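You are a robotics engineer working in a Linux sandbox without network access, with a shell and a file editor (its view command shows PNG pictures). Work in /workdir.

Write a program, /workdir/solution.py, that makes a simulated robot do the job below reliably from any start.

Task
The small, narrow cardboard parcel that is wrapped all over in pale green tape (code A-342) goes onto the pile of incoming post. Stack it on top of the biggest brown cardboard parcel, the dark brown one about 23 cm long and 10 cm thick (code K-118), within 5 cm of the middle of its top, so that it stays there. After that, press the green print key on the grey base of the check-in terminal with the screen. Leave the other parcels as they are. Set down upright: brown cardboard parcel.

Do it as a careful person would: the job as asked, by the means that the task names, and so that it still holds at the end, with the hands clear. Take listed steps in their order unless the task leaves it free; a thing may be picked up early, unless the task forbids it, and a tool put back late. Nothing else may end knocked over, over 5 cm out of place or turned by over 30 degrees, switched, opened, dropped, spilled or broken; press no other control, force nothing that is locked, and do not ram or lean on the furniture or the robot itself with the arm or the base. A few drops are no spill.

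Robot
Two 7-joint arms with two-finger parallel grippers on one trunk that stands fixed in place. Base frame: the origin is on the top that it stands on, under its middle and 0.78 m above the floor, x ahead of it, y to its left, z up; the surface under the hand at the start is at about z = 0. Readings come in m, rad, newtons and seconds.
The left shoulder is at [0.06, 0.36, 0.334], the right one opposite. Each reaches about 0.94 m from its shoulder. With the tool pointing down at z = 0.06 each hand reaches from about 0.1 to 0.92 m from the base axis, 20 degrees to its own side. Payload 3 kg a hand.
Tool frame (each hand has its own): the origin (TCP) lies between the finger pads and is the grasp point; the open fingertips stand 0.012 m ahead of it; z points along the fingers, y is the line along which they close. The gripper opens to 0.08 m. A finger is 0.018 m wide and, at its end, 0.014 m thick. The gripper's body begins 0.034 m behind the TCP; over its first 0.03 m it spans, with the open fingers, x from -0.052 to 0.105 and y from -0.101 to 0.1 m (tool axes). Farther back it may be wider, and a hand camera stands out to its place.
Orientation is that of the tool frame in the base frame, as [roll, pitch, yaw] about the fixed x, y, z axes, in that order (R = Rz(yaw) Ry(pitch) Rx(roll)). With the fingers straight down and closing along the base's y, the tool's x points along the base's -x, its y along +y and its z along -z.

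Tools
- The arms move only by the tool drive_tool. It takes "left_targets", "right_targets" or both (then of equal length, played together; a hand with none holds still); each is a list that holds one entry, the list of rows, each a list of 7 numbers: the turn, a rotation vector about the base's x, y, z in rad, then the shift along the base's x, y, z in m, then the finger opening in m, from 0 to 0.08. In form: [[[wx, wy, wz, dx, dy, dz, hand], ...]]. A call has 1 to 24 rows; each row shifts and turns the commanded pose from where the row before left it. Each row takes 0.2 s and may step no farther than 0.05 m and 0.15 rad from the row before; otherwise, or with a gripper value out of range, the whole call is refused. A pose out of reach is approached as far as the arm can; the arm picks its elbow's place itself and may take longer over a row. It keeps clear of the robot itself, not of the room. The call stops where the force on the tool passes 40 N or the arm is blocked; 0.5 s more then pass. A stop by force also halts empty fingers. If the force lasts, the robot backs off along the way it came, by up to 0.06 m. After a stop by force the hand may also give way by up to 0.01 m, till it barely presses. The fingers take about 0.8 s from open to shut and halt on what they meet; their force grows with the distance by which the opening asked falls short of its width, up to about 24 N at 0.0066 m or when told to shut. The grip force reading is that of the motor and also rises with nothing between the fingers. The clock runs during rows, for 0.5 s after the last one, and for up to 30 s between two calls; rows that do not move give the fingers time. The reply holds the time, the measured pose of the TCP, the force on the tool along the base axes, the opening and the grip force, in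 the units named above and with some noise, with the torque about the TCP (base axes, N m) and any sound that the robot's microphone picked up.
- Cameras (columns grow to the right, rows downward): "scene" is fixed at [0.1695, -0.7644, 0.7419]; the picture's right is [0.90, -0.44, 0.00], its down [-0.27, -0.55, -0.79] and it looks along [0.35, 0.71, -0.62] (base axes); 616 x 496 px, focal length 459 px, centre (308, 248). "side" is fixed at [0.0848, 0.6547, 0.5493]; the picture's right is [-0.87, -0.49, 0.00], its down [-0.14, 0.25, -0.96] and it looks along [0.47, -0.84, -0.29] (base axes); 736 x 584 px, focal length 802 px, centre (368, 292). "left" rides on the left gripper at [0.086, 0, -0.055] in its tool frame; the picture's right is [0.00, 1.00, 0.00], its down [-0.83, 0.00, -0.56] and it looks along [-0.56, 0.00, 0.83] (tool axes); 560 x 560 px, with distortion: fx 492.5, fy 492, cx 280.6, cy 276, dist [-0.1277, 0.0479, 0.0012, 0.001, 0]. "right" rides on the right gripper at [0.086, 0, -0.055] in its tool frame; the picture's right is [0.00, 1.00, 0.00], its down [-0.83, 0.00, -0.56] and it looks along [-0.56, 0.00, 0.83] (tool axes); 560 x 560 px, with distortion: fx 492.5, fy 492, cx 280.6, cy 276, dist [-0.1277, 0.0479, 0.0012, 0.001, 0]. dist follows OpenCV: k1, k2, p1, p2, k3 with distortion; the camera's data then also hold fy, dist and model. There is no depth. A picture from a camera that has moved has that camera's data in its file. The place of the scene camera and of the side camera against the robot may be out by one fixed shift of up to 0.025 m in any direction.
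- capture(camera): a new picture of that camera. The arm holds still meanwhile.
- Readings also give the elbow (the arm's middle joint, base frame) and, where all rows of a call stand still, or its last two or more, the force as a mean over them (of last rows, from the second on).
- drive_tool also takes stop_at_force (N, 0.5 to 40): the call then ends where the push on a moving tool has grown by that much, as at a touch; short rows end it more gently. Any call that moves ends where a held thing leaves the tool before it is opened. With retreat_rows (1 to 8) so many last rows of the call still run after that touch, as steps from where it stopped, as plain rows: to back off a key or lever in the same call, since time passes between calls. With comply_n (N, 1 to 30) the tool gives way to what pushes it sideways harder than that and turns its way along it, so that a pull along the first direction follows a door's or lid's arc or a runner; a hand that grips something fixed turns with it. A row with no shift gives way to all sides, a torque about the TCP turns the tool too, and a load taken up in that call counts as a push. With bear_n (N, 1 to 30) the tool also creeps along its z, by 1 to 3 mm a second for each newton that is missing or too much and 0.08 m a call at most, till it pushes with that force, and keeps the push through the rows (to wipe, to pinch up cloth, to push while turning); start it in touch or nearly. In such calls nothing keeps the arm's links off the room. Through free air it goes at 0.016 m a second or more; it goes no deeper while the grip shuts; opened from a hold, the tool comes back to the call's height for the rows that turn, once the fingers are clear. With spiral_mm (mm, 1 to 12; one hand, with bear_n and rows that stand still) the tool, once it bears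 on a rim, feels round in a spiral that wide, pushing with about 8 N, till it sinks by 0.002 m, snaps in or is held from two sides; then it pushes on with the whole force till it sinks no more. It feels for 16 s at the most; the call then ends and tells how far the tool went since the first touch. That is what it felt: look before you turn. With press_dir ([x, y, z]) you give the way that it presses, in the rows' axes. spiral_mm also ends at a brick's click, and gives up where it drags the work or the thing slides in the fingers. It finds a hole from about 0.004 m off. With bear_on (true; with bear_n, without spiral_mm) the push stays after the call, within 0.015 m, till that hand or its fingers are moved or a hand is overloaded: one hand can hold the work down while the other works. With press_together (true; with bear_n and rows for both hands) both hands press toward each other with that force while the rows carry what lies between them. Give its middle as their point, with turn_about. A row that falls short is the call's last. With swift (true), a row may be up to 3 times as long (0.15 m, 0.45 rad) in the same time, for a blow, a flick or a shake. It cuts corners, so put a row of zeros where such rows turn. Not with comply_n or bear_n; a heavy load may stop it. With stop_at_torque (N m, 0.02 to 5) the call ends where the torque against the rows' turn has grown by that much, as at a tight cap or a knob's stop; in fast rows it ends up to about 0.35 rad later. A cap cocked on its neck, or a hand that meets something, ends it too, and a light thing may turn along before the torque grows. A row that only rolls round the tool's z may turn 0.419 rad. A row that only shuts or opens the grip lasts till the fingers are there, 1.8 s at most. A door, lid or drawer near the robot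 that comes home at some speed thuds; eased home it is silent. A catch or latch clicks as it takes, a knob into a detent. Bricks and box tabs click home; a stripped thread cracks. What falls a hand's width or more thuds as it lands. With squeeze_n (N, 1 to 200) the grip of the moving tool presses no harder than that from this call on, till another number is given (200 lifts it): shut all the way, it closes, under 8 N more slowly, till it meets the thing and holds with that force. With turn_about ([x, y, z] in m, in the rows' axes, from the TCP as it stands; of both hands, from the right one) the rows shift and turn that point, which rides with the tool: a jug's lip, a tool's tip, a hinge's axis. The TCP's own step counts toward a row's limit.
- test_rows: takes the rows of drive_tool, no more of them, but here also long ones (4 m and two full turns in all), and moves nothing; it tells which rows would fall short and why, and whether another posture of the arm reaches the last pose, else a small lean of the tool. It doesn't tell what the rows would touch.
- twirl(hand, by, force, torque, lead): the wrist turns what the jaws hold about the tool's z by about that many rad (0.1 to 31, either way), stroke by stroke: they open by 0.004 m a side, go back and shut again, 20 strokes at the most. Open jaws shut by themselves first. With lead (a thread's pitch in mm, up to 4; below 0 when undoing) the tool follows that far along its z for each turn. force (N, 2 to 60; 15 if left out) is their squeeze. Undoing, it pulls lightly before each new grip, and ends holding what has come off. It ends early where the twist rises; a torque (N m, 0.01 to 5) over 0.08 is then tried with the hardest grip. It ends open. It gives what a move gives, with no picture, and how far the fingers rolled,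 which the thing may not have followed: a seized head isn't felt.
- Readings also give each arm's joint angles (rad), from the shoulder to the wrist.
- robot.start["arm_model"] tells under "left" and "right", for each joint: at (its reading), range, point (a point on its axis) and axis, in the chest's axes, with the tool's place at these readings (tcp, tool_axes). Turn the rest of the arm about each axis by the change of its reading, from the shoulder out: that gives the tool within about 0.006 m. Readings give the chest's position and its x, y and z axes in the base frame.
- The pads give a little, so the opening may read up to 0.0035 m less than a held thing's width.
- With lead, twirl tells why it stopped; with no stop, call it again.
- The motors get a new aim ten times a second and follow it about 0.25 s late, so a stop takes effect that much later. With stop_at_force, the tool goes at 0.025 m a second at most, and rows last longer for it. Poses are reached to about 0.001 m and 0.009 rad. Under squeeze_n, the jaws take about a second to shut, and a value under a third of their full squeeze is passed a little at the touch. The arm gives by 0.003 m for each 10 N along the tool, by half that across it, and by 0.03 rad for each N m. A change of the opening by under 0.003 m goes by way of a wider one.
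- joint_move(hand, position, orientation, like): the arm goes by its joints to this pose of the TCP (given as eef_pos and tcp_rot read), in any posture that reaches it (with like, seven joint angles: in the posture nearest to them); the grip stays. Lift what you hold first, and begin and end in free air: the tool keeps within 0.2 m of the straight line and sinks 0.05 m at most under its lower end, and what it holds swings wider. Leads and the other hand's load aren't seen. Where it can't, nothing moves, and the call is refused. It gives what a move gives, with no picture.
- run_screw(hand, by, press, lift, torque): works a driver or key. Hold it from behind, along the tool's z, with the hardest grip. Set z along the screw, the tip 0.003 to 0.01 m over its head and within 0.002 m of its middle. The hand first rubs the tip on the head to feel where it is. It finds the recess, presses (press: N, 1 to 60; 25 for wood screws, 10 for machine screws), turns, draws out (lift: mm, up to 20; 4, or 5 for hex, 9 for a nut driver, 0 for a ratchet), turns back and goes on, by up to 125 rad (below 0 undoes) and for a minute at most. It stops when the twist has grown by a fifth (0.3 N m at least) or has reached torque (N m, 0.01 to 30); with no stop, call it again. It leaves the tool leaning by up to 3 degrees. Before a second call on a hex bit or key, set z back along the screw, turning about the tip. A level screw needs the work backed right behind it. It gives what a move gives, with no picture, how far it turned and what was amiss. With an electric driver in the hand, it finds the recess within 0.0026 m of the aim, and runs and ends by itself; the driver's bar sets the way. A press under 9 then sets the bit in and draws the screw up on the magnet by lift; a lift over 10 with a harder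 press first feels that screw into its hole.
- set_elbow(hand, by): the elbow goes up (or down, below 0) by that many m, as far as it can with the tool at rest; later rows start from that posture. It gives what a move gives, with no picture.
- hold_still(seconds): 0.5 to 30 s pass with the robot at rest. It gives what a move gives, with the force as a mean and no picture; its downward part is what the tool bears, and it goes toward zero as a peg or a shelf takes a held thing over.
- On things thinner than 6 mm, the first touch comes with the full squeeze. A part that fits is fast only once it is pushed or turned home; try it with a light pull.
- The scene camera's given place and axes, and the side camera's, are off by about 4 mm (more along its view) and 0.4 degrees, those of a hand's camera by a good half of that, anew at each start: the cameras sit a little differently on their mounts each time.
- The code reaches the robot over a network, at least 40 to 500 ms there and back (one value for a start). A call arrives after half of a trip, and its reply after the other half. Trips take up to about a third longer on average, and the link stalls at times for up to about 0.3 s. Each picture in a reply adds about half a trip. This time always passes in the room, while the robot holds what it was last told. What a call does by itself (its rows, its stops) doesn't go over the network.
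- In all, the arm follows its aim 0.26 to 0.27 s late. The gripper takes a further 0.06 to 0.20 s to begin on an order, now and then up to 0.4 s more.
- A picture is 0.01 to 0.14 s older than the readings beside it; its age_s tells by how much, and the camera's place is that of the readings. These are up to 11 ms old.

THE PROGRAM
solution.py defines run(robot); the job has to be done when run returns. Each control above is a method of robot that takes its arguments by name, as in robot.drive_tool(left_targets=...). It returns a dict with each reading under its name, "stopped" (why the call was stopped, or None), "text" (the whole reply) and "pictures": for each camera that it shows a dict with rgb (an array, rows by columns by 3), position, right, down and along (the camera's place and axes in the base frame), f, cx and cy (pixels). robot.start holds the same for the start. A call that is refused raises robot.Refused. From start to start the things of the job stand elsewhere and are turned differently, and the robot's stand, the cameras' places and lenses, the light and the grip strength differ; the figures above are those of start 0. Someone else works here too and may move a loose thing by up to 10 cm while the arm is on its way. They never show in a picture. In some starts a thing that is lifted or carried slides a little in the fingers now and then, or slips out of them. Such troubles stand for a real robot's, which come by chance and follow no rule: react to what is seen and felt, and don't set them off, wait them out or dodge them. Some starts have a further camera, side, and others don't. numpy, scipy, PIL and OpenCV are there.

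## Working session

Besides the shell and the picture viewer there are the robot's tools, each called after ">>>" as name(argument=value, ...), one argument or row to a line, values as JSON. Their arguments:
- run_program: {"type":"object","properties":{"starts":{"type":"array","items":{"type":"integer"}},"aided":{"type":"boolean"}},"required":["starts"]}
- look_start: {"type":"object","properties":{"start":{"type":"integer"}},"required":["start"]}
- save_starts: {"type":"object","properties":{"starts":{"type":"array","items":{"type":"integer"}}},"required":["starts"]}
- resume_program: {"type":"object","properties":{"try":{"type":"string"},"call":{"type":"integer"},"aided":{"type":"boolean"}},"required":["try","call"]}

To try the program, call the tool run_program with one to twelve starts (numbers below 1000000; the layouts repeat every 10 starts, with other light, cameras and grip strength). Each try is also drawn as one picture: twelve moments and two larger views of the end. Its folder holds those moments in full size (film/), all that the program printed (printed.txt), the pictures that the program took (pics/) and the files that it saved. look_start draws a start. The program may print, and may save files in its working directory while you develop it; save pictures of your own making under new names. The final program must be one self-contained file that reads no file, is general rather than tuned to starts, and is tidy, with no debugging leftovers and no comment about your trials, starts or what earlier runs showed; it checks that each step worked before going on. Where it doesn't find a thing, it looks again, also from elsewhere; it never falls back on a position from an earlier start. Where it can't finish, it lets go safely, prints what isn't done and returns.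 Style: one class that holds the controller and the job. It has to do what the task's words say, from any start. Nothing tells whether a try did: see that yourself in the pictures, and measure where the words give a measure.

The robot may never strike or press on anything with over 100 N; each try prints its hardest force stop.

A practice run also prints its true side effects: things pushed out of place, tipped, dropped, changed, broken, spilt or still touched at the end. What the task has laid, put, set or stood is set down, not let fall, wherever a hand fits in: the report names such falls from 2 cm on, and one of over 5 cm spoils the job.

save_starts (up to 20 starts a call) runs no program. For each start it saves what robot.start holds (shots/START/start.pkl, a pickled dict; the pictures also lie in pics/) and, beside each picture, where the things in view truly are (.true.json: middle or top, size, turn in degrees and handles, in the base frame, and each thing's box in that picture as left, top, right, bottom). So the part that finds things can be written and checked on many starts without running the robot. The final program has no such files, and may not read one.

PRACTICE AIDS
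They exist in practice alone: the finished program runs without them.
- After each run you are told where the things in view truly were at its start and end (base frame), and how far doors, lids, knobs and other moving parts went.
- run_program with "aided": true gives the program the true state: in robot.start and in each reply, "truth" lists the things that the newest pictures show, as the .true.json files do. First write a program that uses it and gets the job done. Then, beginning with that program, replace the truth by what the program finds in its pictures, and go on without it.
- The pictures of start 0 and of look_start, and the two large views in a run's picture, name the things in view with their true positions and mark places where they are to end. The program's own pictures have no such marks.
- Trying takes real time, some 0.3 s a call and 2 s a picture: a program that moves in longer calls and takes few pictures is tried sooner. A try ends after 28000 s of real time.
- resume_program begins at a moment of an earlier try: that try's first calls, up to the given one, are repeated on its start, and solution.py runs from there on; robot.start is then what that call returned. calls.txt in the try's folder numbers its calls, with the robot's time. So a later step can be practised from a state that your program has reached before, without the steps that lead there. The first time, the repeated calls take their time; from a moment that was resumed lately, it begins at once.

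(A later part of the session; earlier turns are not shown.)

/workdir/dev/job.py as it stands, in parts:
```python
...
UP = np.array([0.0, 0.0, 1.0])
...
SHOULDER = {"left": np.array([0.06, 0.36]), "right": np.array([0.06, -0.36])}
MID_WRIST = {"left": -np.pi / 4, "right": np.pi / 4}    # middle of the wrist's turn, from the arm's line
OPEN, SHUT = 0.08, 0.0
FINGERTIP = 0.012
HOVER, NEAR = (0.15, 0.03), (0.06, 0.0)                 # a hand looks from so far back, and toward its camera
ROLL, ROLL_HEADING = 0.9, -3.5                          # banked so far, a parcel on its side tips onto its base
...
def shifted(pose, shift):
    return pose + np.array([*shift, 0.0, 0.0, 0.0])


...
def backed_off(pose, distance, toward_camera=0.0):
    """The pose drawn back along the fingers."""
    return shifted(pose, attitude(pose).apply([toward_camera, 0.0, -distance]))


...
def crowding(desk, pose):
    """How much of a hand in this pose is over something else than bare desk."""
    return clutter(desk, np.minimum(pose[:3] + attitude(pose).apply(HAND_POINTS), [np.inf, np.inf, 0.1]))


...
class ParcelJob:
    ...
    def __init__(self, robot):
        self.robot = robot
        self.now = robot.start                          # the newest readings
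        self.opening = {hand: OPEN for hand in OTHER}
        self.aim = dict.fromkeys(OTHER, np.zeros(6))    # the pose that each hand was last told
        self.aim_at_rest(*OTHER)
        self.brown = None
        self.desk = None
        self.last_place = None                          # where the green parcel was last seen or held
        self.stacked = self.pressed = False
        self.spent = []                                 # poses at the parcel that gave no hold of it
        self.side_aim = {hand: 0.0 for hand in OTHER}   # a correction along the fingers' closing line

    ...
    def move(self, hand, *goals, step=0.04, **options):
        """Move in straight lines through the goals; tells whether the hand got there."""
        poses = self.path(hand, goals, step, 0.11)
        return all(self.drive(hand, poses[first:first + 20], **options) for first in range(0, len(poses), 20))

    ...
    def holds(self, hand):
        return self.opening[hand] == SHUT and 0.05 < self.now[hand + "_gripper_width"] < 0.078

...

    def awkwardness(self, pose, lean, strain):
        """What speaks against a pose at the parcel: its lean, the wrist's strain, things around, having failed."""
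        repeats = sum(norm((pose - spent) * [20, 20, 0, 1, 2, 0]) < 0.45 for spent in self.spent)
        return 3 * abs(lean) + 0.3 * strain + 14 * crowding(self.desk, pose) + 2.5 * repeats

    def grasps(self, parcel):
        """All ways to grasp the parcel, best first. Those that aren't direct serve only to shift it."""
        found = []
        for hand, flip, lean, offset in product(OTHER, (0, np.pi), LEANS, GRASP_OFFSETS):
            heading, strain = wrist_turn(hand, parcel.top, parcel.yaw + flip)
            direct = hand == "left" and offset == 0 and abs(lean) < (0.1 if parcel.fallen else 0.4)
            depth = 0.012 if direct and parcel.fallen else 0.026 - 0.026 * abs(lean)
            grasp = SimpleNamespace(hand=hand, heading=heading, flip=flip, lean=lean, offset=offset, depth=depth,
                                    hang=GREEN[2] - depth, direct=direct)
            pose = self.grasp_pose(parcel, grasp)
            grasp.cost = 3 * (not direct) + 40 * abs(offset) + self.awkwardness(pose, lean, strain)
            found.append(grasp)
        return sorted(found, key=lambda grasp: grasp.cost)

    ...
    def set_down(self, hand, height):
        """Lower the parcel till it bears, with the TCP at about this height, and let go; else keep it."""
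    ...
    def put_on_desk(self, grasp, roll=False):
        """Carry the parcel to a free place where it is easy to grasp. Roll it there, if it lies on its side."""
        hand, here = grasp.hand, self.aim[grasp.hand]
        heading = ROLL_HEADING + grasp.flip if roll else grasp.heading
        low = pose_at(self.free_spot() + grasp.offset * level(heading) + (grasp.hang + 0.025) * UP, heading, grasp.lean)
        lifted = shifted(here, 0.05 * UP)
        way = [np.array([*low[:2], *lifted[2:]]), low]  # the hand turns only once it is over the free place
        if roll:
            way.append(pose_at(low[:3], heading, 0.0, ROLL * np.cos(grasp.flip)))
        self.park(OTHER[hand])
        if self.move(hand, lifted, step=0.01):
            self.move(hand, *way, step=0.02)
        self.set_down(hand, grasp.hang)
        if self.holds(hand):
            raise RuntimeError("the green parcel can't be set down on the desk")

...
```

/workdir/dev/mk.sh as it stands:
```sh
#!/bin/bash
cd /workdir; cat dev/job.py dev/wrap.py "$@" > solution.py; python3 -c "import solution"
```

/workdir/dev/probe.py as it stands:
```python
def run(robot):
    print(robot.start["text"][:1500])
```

>>> resume_program(
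  try="runs/029_start1290",
  call=92,
  aided=true,
)

```text
start 1290: the program ran to its end; ended at 88 s after 0 calls; force stops 0; side effects: box green tape is still touched; picture: runs/035_start1290/film.png
truly, at the start (base frame, m): cardboard parcel middle [0.32, -0.404, 0.036], turned -75.0 degrees; cardboard parcel middle [0.607, 0.177, 0.196], turned -105.0 degrees; print key middle [0.532, -0.195, 0.049], slid to -0.0 (shut 0.0, open 0.003); large padded mailer middle [0.584, 0.204, 0.122], turned -95.0 degrees; padded mailer middle [0.609, 0.172, 0.118], turned -95.0 degrees; parcel terminal plug middle [0.77, -0.43, 0.16], turned -90.0 degrees; feed key middle [0.555, -0.55, 0.08], slid to -0.0 (shut 0.0, open 0.003); printer lid middle [0.639, -0.52, 0.085], turned to -0.0 degrees (shut 0.0, open 105.0); dark mailing bag middle [0.52, 0.256, 0.087], turned -74.0 degrees; mode dial middle [0.548, -0.312, 0.054], turned to -40.0 degrees (shut -40.0, open 40.0)
truly, at the end (base frame, m): cardboard parcel middle [0.257, -0.427, 0.036], turned -75.0 degrees; cardboard parcel middle [0.607, 0.177, 0.196], turned -105.0 degrees; parcel scale middle [0.345, -0.69, 0.19], turned -90.0 degrees; mode dial middle [0.548, -0.312, 0.054], turned to -40.0 degrees (shut -40.0, open 40.0); feed key middle [0.555, -0.55, 0.08], slid to -0.0 (shut 0.0, open 0.003); label printer middle [0.61, -0.52, 0.039], turned -90.0 degrees; printer lid middle [0.639, -0.52, 0.085], turned to -0.0 degrees (shut 0.0, open 105.0); label roll middle [0.64, -0.52, 0.038], turned 0.0 degrees; scanner cord middle [0.33, -0.025, 0.01]; large padded mailer middle [0.584, 0.204, 0.122], turned -95.0 degrees; dark mailing bag middle [0.52, 0.256, 0.087], turned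 -74.0 degrees
truly, parts that move: print key slides from 0 (shut) to 3 (open) mm: -0 at the start, -0 to -0 on the way, -0 at the end; feed key slides from 0 (shut) to 3 (open) mm: -0 at the start, -0 to -0 on the way, -0 at the end; printer lid turns from 0 (shut) to 105 (open) degrees: -0 at the start, -0 to -0 on the way, -0 at the end; mode dial turns from -40 (shut) to 40 (open) degrees: -40 at the start, -40 to -40 on the way, -40 at the end
time_s: 87.6
left_eef_pos: [0.4196, 0.25, 0.4987]
left_tcp_rot: [3.14, -0.197, 3.138]
left_wrist_force: [0.3, -0.3, 1.0]
left_ft_torque: [-0.03, -0.03, -0.01]
left_gripper_width: 0.0799
left_finger_force: 0.0
left_joint angles: [0.309, -0.436, -0.03, 2.058, 0.038, 1.71, 0.281]
left_elbow: [0.0054, 0.38, 0.6533]
right_eef_pos: [0.2809, -0.4204, 0.0548]
right_tcp_rot: [3.138, -0.3, -2.871]
right_wrist_force: [1.1, 0.1, 0.2]
right_ft_torque: [0.06, -0.06, 0.02]
right_gripper_width: 0.0671
right_finger_force: 39.0
right_joint angles: [1.134, -0.044, -1.445, 3.032, -0.513, 0.422, -0.073]
right_elbow: [0.133, -0.3968, 0.6533]
right hand out of reach, approached as far as the arm can: row 1 (row 1: the arm would meet the robot's body; short by 0.003 m and 0.0 rad)
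right joints allow a turn about the tool's z of: [2.094, 0.0]
chest position: [-0.0, 0.0001, 0.3339]
chest axes: [[1.0, 0.0, 0.0], [0.0, 1.0, 0.0], [0.0, 0.0, 1.0]]
```

```bash
cd /workdir; cp dev/job.py solution.py; md5sum solution.py
```

```text
bae3b4594e9c0505ae62306615eedf18  solution.py
```

```bash
cd /workdir; cp dev/probe.py solution.py
```

```text
(no output)
```

>>> resume_program(
  try="runs/029_start1290",
  call=122,
  aided=true,
)

```text
start 1290: the program ran to its end; ended at 115 s after 0 calls; force stops 1, the hardest at 40 N; side effects: box green tape is still touched; picture: runs/036_start1290/film.png
truly, at the start (base frame, m): cardboard parcel middle [0.32, -0.404, 0.036], turned -75.0 degrees; cardboard parcel middle [0.607, 0.177, 0.196], turned -105.0 degrees; print key middle [0.532, -0.195, 0.049], slid to -0.0 (shut 0.0, open 0.003); large padded mailer middle [0.584, 0.204, 0.122], turned -95.0 degrees; padded mailer middle [0.609, 0.172, 0.118], turned -95.0 degrees; parcel terminal plug middle [0.77, -0.43, 0.16], turned -90.0 degrees; feed key middle [0.555, -0.55, 0.08], slid to -0.0 (shut 0.0, open 0.003); printer lid middle [0.639, -0.52, 0.085], turned to -0.0 degrees (shut 0.0, open 105.0); dark mailing bag middle [0.52, 0.256, 0.087], turned -74.0 degrees; mode dial middle [0.548, -0.312, 0.054], turned to -40.0 degrees (shut -40.0, open 40.0)
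truly, at the end (base frame, m): cardboard parcel middle [0.255, -0.425, 0.085], turned -74.0 degrees; cardboard parcel middle [0.607, 0.177, 0.196], turned -105.0 degrees; mode dial middle [0.548, -0.312, 0.054], turned to -40.0 degrees (shut -40.0, open 40.0); parcel scale middle [0.345, -0.69, 0.19], turned -90.0 degrees; feed key middle [0.555, -0.55, 0.08], slid to -0.0 (shut 0.0, open 0.003); label printer middle [0.61, -0.52, 0.039], turned -90.0 degrees; printer lid middle [0.639, -0.52, 0.085], turned to -0.0 degrees (shut 0.0, open 105.0); label roll middle [0.64, -0.52, 0.038], turned 0.0 degrees; scanner cord middle [0.33, -0.025, 0.01]; large padded mailer middle [0.584, 0.204, 0.122], turned -95.0 degrees; dark mailing bag middle [0.52, 0.256, 0.087], turned -74.0 degrees; scanner plug middle [0.635, -0.135, 0.069], turned -90.0 degrees; parcel terminal cord middle [0.733, -0.416, 0.04]
truly, parts that move: print key slides from 0 (shut) to 3 (open) mm: -0 at the start, -0 to -0 on the way, -0 at the end; feed key slides from 0 (shut) to 3 (open) mm: -0 at the start, -0 to -0 on the way, -0 at the end; printer lid turns from 0 (shut) to 105 (open) degrees: -0 at the start, -0 to -0 on the way, -0 at the end; mode dial turns from -40 (shut) to 40 (open) degrees: -40 at the start, -40 to -40 on the way, -40 at the end
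time_s: 115.3
left_eef_pos: [0.4196, 0.25, 0.4985]
left_tcp_rot: [3.14, -0.197, 3.138]
left_wrist_force: [0.3, -0.3, 0.9]
left_ft_torque: [-0.03, -0.03, -0.01]
left_gripper_width: 0.0799
left_finger_force: 0.0
left_joint angles: [0.307, -0.436, -0.03, 2.058, 0.04, 1.71, 0.281]
left_elbow: [0.0054, 0.38, 0.6533]
right_eef_pos: [0.2889, -0.4149, 0.0915]
right_tcp_rot: [3.138, -0.304, -2.854]
right_wrist_force: [1.3, 0.2, -1.9]
right_ft_torque: [0.02, -0.08, -0.01]
right_gripper_width: 0.0671
right_finger_force: 39.0
right_joint angles: [0.806, -0.379, -1.192, 2.998, -0.813, 0.749, 0.129]
right_elbow: [0.054, -0.4758, 0.6423]
right joints allow a turn about the tool's z of: [2.094, -0.524]
chest position: [-0.0, 0.0001, 0.3339]
chest axes: [[1.0, -0.0002, 0.0], [0.0002, 1.0, 0.0], [0.0, 0.0, 1.0]]
stops so far: 1, the hardest at 40 N
```

```bash
cd /workdir; cp dev/job.py solution.py; md5sum solution.py
```

```text
bae3b4594e9c0505ae62306615eedf18  solution.py
```

```bash
cd /workdir; cp dev/probe.py solution.py; sed -n '92,99p;113,122p' runs/036_start1290/calls.txt | tr '\n' ';'
```

```text
92 87.6 s drive_tool;93 88.8 s drive_tool;94 89.8 s drive_tool;95 90.8 s drive_tool;96 90.9 s capture;97 94.3 s drive_tool;98 97.4 s drive_tool;99 97.5 s test_rows;113 101.6 s test_rows;114 104.6 s drive_tool;115 106.9 s drive_tool;116 107.3 s capture;117 109.3 s drive_tool;118 109.5 s capture;119 111.0 s drive_tool;120 111.7 s drive_tool;121 113.5 s drive_tool;122 115.3 s drive_tool;
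```

>>> resume_program(
  try="runs/029_start1290",
  call=120,
  aided=true,
)

```text
start 1290: the program ran to its end; ended at 112 s after 0 calls; force stops 1, the hardest at 40 N; side effects: box green tape is still touched; picture: runs/037_start1290/film.png
truly, at the start (base frame, m): cardboard parcel middle [0.32, -0.404, 0.036], turned -75.0 degrees; cardboard parcel middle [0.607, 0.177, 0.196], turned -105.0 degrees; print key middle [0.532, -0.195, 0.049], slid to -0.0 (shut 0.0, open 0.003); large padded mailer middle [0.584, 0.204, 0.122], turned -95.0 degrees; padded mailer middle [0.609, 0.172, 0.118], turned -95.0 degrees; parcel terminal plug middle [0.77, -0.43, 0.16], turned -90.0 degrees; feed key middle [0.555, -0.55, 0.08], slid to -0.0 (shut 0.0, open 0.003); printer lid middle [0.639, -0.52, 0.085], turned to -0.0 degrees (shut 0.0, open 105.0); dark mailing bag middle [0.52, 0.256, 0.087], turned -74.0 degrees; mode dial middle [0.548, -0.312, 0.054], turned to -40.0 degrees (shut -40.0, open 40.0)
truly, at the end (base frame, m): cardboard parcel middle [0.258, -0.427, 0.036], turned -75.0 degrees; cardboard parcel middle [0.607, 0.177, 0.196], turned -105.0 degrees; mode dial middle [0.548, -0.312, 0.054], turned to -40.0 degrees (shut -40.0, open 40.0); parcel scale middle [0.345, -0.69, 0.19], turned -90.0 degrees; feed key middle [0.555, -0.55, 0.08], slid to -0.0 (shut 0.0, open 0.003); label printer middle [0.61, -0.52, 0.039], turned -90.0 degrees; label roll middle [0.64, -0.52, 0.038], turned 0.0 degrees; printer lid middle [0.639, -0.52, 0.085], turned to -0.0 degrees (shut 0.0, open 105.0); scanner cord middle [0.33, -0.025, 0.01]; large padded mailer middle [0.584, 0.204, 0.122], turned -95.0 degrees; dark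 mailing bag middle [0.52, 0.256, 0.087], turned -74.0 degrees; parcel terminal cord middle [0.733, -0.416, 0.04]; scanner plug middle [0.635, -0.135, 0.069], turned -90.0 degrees
truly, parts that move: print key slides from 0 (shut) to 3 (open) mm: -0 at the start, -0 to -0 on the way, -0 at the end; feed key slides from 0 (shut) to 3 (open) mm: -0 at the start, -0 to -0 on the way, -0 at the end; printer lid turns from 0 (shut) to 105 (open) degrees: -0 at the start, -0 to -0 on the way, -0 at the end; mode dial turns from -40 (shut) to 40 (open) degrees: -40 at the start, -40 to -40 on the way, -40 at the end
time_s: 111.7
left_eef_pos: [0.4195, 0.2499, 0.4987]
left_tcp_rot: [3.14, -0.197, 3.138]
left_wrist_force: [0.2, -0.3, 1.0]
left_ft_torque: [-0.03, -0.04, -0.01]
left_gripper_width: 0.0799
left_finger_force: 0.0
left_joint angles: [0.307, -0.436, -0.03, 2.058, 0.038, 1.71, 0.281]
left_elbow: [0.0054, 0.38, 0.6533]
right_eef_pos: [0.2912, -0.4153, 0.042]
right_tcp_rot: [-3.141, -0.284, -2.857]
right_wrist_force: [2.9, 0.5, 3.1]
right_ft_torque: [0.1, -0.02, -0.07]
right_gripper_width: 0.0802
right_finger_force: 0.1
right_joint angles: [0.911, 0.138, -1.004, 3.025, 0.031, 0.307, -0.421]
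right_elbow: [0.1691, -0.334, 0.6422]
right joints allow a turn about the tool's z of: [3.316, -3.491]
chest position: [-0.0, 0.0001, 0.3339]
chest axes: [[1.0, 0.0, 0.0], [0.0, 1.0, 0.0], [0.0, 0.0, 1.0]]
stops so far: 1, the hardest at 40 N
stopped in row 1 (right hand): the force on the tool changed by as much as was asked; the commanded pose now lies on the row's line, as far along as the tool got
```

```bash
cd /workdir; cp dev/job.py solution.py; md5sum solution.py
```

```text
bae3b4594e9c0505ae62306615eedf18  solution.py
```

```bash
cd /workdir; python3 - <<'E'
s=open('dev/job.py').read()
s=s.replace('''OPEN, SHUT = 0.08, 0.0
FINGERTIP = 0.012
''','''WRIST, ELBOW_ROOM = 0.21, 0.32                          # behind the TCP; nearer its shoulder, the arm is cramped
OPEN, SHUT = 0.08, 0.0
FINGERTIP = 0.012
''')
s=s.replace('''    def awkwardness(self, pose, lean, strain):
        """What speaks against a pose at the parcel: its lean, the wrist's strain, things around, having failed."""
        repeats = sum(norm((pose - spent) * [20, 20, 0, 1, 2, 0]) < 0.45 for spent in self.spent)
        return 3 * abs(lean) + 0.3 * strain + 14 * crowding(self.desk, pose) + 2.5 * repeats
''','''    def awkwardness(self, hand, pose, lean, strain):
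        """What speaks against a pose at the parcel: lean, strain on the joints, things around, having failed."""
        cramp = max(ELBOW_ROOM - norm(backed_off(pose, WRIST)[:2] - SHOULDER[hand]), 0.0)
        repeats = sum(norm((pose - spent) * [20, 20, 0, 1, 2, 0]) < 0.45 for spent in self.spent)
        return 3 * abs(lean) + 0.3 * strain + 60 * cramp + 14 * crowding(self.desk, pose) + 2.5 * repeats
''')
s=s.replace("self.awkwardness(pose, lean, strain)","self.awkwardness(hand, pose, lean, strain)")
s=s.replace('''        lifted = shifted(here, 0.05 * UP)
        way = [np.array([*low[:2], *lifted[2:]]), low]  # the hand turns only once it is over the free place
''','''        lifted = backed_off(here, 0.055)
        way = [np.array([*low[:2], *lifted[2:]]), low]  # the hand turns only once it is over the free place
''')
s=s.replace('''        if self.move(hand, lifted, step=0.01):
            self.move(hand, *way, step=0.02)
        self.set_down(hand, grasp.hang)
''','''        arrived = self.move(hand, lifted, step=0.01) and self.move(hand, *way, step=0.02)
        if self.holds(hand) and not arrived:
            self.spent.append(here)
        self.set_down(hand, grasp.hang)
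''')
s=s.replace("# poses at the parcel that gave no hold of it","# poses at the parcel that were of no use")
open('dev/job.py','w').write(s)
E
diff dev/job.py dev/job_v5.py; awk 'length>120' dev/job.py; bash dev/mk.sh
```

```text
29d28
< WRIST, ELBOW_ROOM = 0.21, 0.32                          # behind the TCP; nearer its shoulder, the arm is cramped
394c393
<         self.spent = []                                 # poses at the parcel that were of no use
---
>         self.spent = []                                 # poses at the parcel that gave no hold of it
549,551c548,549
<     def awkwardness(self, hand, pose, lean, strain):
<         """What speaks against a pose at the parcel: lean, strain on the joints, things around, having failed."""
<         cramp = max(ELBOW_ROOM - norm(backed_off(pose, WRIST)[:2] - SHOULDER[hand]), 0.0)
---
>     def awkwardness(self, pose, lean, strain):
>         """What speaks against a pose at the parcel: its lean, the wrist's strain, things around, having failed."""
553c551
<         return 3 * abs(lean) + 0.3 * strain + 60 * cramp + 14 * crowding(self.desk, pose) + 2.5 * repeats
---
>         return 3 * abs(lean) + 0.3 * strain + 14 * crowding(self.desk, pose) + 2.5 * repeats
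565c563
<             grasp.cost = 3 * (not direct) + 40 * abs(offset) + self.awkwardness(hand, pose, lean, strain)
---
>             grasp.cost = 3 * (not direct) + 40 * abs(offset) + self.awkwardness(pose, lean, strain)
586c584
<             cost = 20 * abs(offset) + self.awkwardness(hand, pose, lean, strain)
---
>             cost = 20 * abs(offset) + self.awkwardness(pose, lean, strain)
667c665
<         lifted = backed_off(here, 0.055)
---
>         lifted = shifted(here, 0.05 * UP)
672,674c670,671
<         arrived = self.move(hand, lifted, step=0.01) and self.move(hand, *way, step=0.02)
<         if self.holds(hand) and not arrived:
<             self.spent.append(here)
---
>         if self.move(hand, lifted, step=0.01):
>             self.move(hand, *way, step=0.02)
```

>>> resume_program(
  try="runs/029_start1290",
  call=34,
  aided=true,
)

```text
start 1290: the program ran to its end; ended at 193 s after 113 calls; force stops 0; side effects: none; picture: runs/038_start1290/film.png
truly, at the start (base frame, m): cardboard parcel middle [0.32, -0.404, 0.036], turned -75.0 degrees; cardboard parcel middle [0.607, 0.177, 0.196], turned -105.0 degrees; print key middle [0.532, -0.195, 0.049], slid to -0.0 (shut 0.0, open 0.003); large padded mailer middle [0.584, 0.204, 0.122], turned -95.0 degrees; padded mailer middle [0.609, 0.172, 0.118], turned -95.0 degrees; parcel terminal plug middle [0.77, -0.43, 0.16], turned -90.0 degrees; feed key middle [0.555, -0.55, 0.08], slid to -0.0 (shut 0.0, open 0.003); printer lid middle [0.639, -0.52, 0.085], turned to -0.0 degrees (shut 0.0, open 105.0); dark mailing bag middle [0.52, 0.256, 0.087], turned -74.0 degrees; mode dial middle [0.548, -0.312, 0.054], turned to -40.0 degrees (shut -40.0, open 40.0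)
truly, at the end (base frame, m): cardboard parcel middle [0.602, 0.174, 0.273], turned -105.0 degrees; cardboard parcel middle [0.607, 0.177, 0.196], turned -106.0 degrees; print key middle [0.532, -0.195, 0.049], slid to -0.0 (shut 0.0, open 0.003); large padded mailer middle [0.584, 0.204, 0.122], turned -95.0 degrees; padded mailer middle [0.609, 0.172, 0.118], turned -95.0 degrees; dark mailing bag middle [0.52, 0.256, 0.087], turned -74.0 degrees
truly, parts that move: print key slides from 0 (shut) to 3 (open) mm: -0 at the start, -0 to 3 on the way, -0 at the end; feed key slides from 0 (shut) to 3 (open) mm: -0 at the start, -0 to -0 on the way, -0 at the end; printer lid turns from 0 (shut) to 105 (open) degrees: -0 at the start, -0 to -0 on the way, -0 at the end; mode dial turns from -40 (shut) to 40 (open) degrees: -40 at the start, -40 to -40 on the way, -40 at the end; undo key slides from 0 (shut) to 3 (open) mm: -0 at the start, -0 to -0 on the way, -0 at the end; terminal power switch turns from -12 (shut) to 12 (open) degrees: 12 at the start, 12 to 12 on the way, 12 at the end; parcel scale tare button slides from 0 (shut) to 2 (open) mm: -0 at the start, -0 to -0 on the way, -0 at the end
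Done: the green parcel stands on the brown one and the print key was pressed.
```

```bash
cd /workdir; cp dev/job_v5.py solution.py; d=$(ls -d runs/*_start1290 | tail -1); echo $d; grep -E "GRASP|TRUE g|pick|put_on|set_down|SHORT|draw" $d/log.txt | sed -E 's/T \([^)]*\) //; s/the force on the tool.*//' | cut -c1-200 | head -40
```

```text
runs/038_start1290
  TRUE g [0.257, -0.428, 0.036] -75.0 0
  GRASP {'hand': 'right', 'heading': 0.25, 'lean': -0.5, 'offset': 0.03, 'direct': 0.0, 'cost': 6.41} tests 25
 69.8 pick r 1 (0.304 -0.414 0.106) w 0.0802 F (0.2 0.6 -0.3) q (-0.2 -0.1 0.1 2.9 -0.2 0.9 -0.2) miss (-0 0 -0 -5 -4 -2) 
 72.8 pick r 11 (0.279 -0.421 0.058) w 0.0802 F (-0.1 0.4 -0.3) q (-0.3 0.0 0.1 2.9 -0.4 0.7 -0.1) miss (0 0 -0 -5 -4 -2) 
 76.8 put_on_desk r 6 (0.303 -0.413 0.105) w 0.0668 F (-0.2 -0.1 -2.2) q (-0.2 -0.1 0.1 2.9 -0.2 0.9 -0.2) miss (-1 1 -1 -5 -3 -2) 
 80.0 put_on_desk r 12 (0.342 -0.234 0.082) w 0.0668 F (-0.1 0.7 -2.3) q (0.1 0.1 0.3 2.7 0.0 0.9 0.1) miss (-2 -0 -1 -5 -4 -4) 
 82.7 set_down r 20 (0.345 -0.234 0.058) w 0.0668 F (-1.0 0.2 -2.7) q (0.1 0.2 0.3 2.6 -0.0 0.8 0.1) miss (0 -0 35 -3 -5 -2) STOP stopped in row 10 (right hand): 
  SHORT of (0.344 -0.234 0.023 0.253 -0.500 0.000) at (0.345 -0.234 0.058 0.250 -0.505 -0.002) 
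 85.7 withdraw r 5 (0.372 -0.227 0.112) w 0.0800 F (-0.4 0.5 -0.3) q (0.0 0.1 0.3 2.6 0.0 1.0 0.1) miss (-0 -0 1 0 2 0) 
 86.9 withdraw r 2 (0.376 -0.226 0.179) w 0.0800 F (0.8 0.4 0.5) q (0.0 -0.1 0.3 2.5 0.1 1.2 0.1) miss (1 0 2 0 4 0) 
  TRUE g [0.322, -0.24, 0.036] -76.0 0
  GRASP {'hand': 'left', 'heading': 0.26, 'lean': 0.0, 'offset': 0.0, 'direct': 1.0, 'cost': 0.43} tests 1
102.2 pick l 1 (0.319 -0.242 0.100) w 0.0799 F (0.0 -0.2 1.0) q (0.8 0.7 0.4 1.8 -0.4 0.8 1.7) miss (-1 0 -0 2 5 -2) 
105.2 pick l 11 (0.318 -0.242 0.044) w 0.0799 F (0.3 0.3 0.0) q (0.8 0.8 0.4 1.8 -0.4 0.7 1.7) miss (-2 1 -2 1 5 1) 
109.0 put_on_pile l 5 (0.319 -0.244 0.126) w 0.0666 F (-0.5 -0.2 -2.1) q (0.8 0.6 0.4 1.8 -0.4 0.8 1.6) miss (-1 -1 0 2 5 1) 
112.2 put_on_pile l 20 (0.367 -0.024 0.333) w 0.0001 F (-0.2 0.1 -0.2) q (0.5 -0.2 0.4 2.3 0.1 1.0 1.1) heard: thud miss (-193 -163 8 401 5 -8) STOP stopped in row 13 (left hand): the held thing left 
  SHORT of (0.603 0.175 0.323 -0.264 0.000 0.000) at (0.367 -0.024 0.333 0.224 0.005 -0.008) 
113.6 withdraw l 3 (0.366 -0.025 0.373) w 0.0001 F (0.5 -0.3 0.7) q (0.5 -0.2 0.4 2.2 0.1 1.1 1.0) miss (-1 -1 0 0 0 0) 
116.9 withdraw l 4 (0.366 -0.023 0.433) w 0.0795 F (-0.3 0.4 0.3) q (0.4 -0.3 0.4 2.1 0.1 1.3 1.0) miss (0 0 0 0 0 0) 
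118.1 withdraw l 2 (0.336 -0.029 0.494) w 0.0795 F (0.2 0.1 -0.2) q (0.5 -0.3 0.4 1.9 0.1 1.5 1.1) miss (-0 0 1 2 2 -1) 
  TRUE g [0.296, -0.066, 0.04] -76.0 0
  GRASP {'hand': 'left', 'heading': 0.24, 'lean': 0.0, 'offset': 0.0, 'direct': 1.0, 'cost': 2.62} tests 1
126.9 pick l 1 (0.295 -0.069 0.102) w 0.0795 F (-0.8 -0.1 0.2) q (0.5 0.3 0.5 2.4 -0.3 0.5 1.5) miss (-1 -1 1 -5 -2 -4) 
129.9 pick l 11 (0.296 -0.069 0.047) w 0.0795 F (0.5 0.5 -0.5) q (0.6 0.4 0.4 2.4 -0.4 0.4 1.6) miss (-1 -1 -0 -5 -2 -4) 
133.6 put_on_pile l 5 (0.295 -0.068 0.127) w 0.0672 F (0.0 0.1 -1.7) q (0.5 0.2 0.5 2.4 -0.2 0.5 1.5) miss (-2 -0 -0 -5 -2 -2) 
138.6 put_on_pile l 20 (0.601 0.176 0.324) w 0.0672 F (-0.6 -0.2 -2.8) q (0.2 0.1 0.2 2.0 -0.0 1.1 0.1) miss (-1 2 0 -2 5 2) 
  TRUE g [0.602, 0.176, 0.317] -105.0 1
148.1 set_down l 20 (0.601 0.175 0.282) w 0.0672 F (-1.0 -0.3 -0.2) q (0.2 0.1 0.2 2.0 -0.0 1.0 0.1) miss (-2 0 17 1 -7 7) STOP stopped in row 17 (left hand): 
  SHORT of (0.603 0.175 0.253 -0.264 0.000 0.000) at (0.601 0.175 0.282 -0.264 -0.007 0.007) 
151.3 withdraw l 5 (0.601 0.174 0.342) w 0.0800 F (-0.4 -0.5 -0.1) q (0.2 0.1 0.2 2.0 -0.0 1.1 0.1) miss (-0 -1 -0 -2 3 -6) 
152.5 withdraw l 2 (0.572 0.182 0.401) w 0.0800 F (-0.1 0.2 0.6) q (0.2 -0.1 0.2 2.0 0.0 1.2 0.1) miss (-1 0 -2 -3 11 -7) 
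  TRUE g [0.602, 0.174, 0.273] -105.0 3
```

```bash
cd /workdir; cp dev/job.py dev/job_v6.py; bash dev/mk.sh; cat dev/sum2.sh
```

```text
#!/bin/bash
cd /workdir; for d in runs/$1_*; do echo "== $d $(tail -1 $d/printed.txt | cut -c1-150 | sed 's/Done: the.*/ok/')"; grep -E "TRUE [gb]|GRASP|DROP|STOP|NONE|FALLEN|ASLANT|Error|SHORT" $d/log.txt | grep -v -E "^ *[0-9.]+ (set_down|press_key).*(click|as much as)|SHORT of \([0-9. -]{12}0.(2[45]|0[0-3])|TRUE g \[0.6[0-9]*, [0-9.]+, 0.3" | sed -E "s/'(hand|heading|lean|offset|direct|cost)': //g; s/ F \(.*q \([^)]*\)//; s/stopped in row//; s/the force on the tool changed by as much as was asked/force/; s/; the commanded.*//; s/misfit //; s/ fill [0-9.]+//; s/ERR along/E/; s/ lat / /; s/ z / /; s/ yaw .*//;s/ tests.*//" | uniq -c | sed -E 's/^ +1 +/ /; s/^ +/ /' | cut -c1-${2:-130}; done
```

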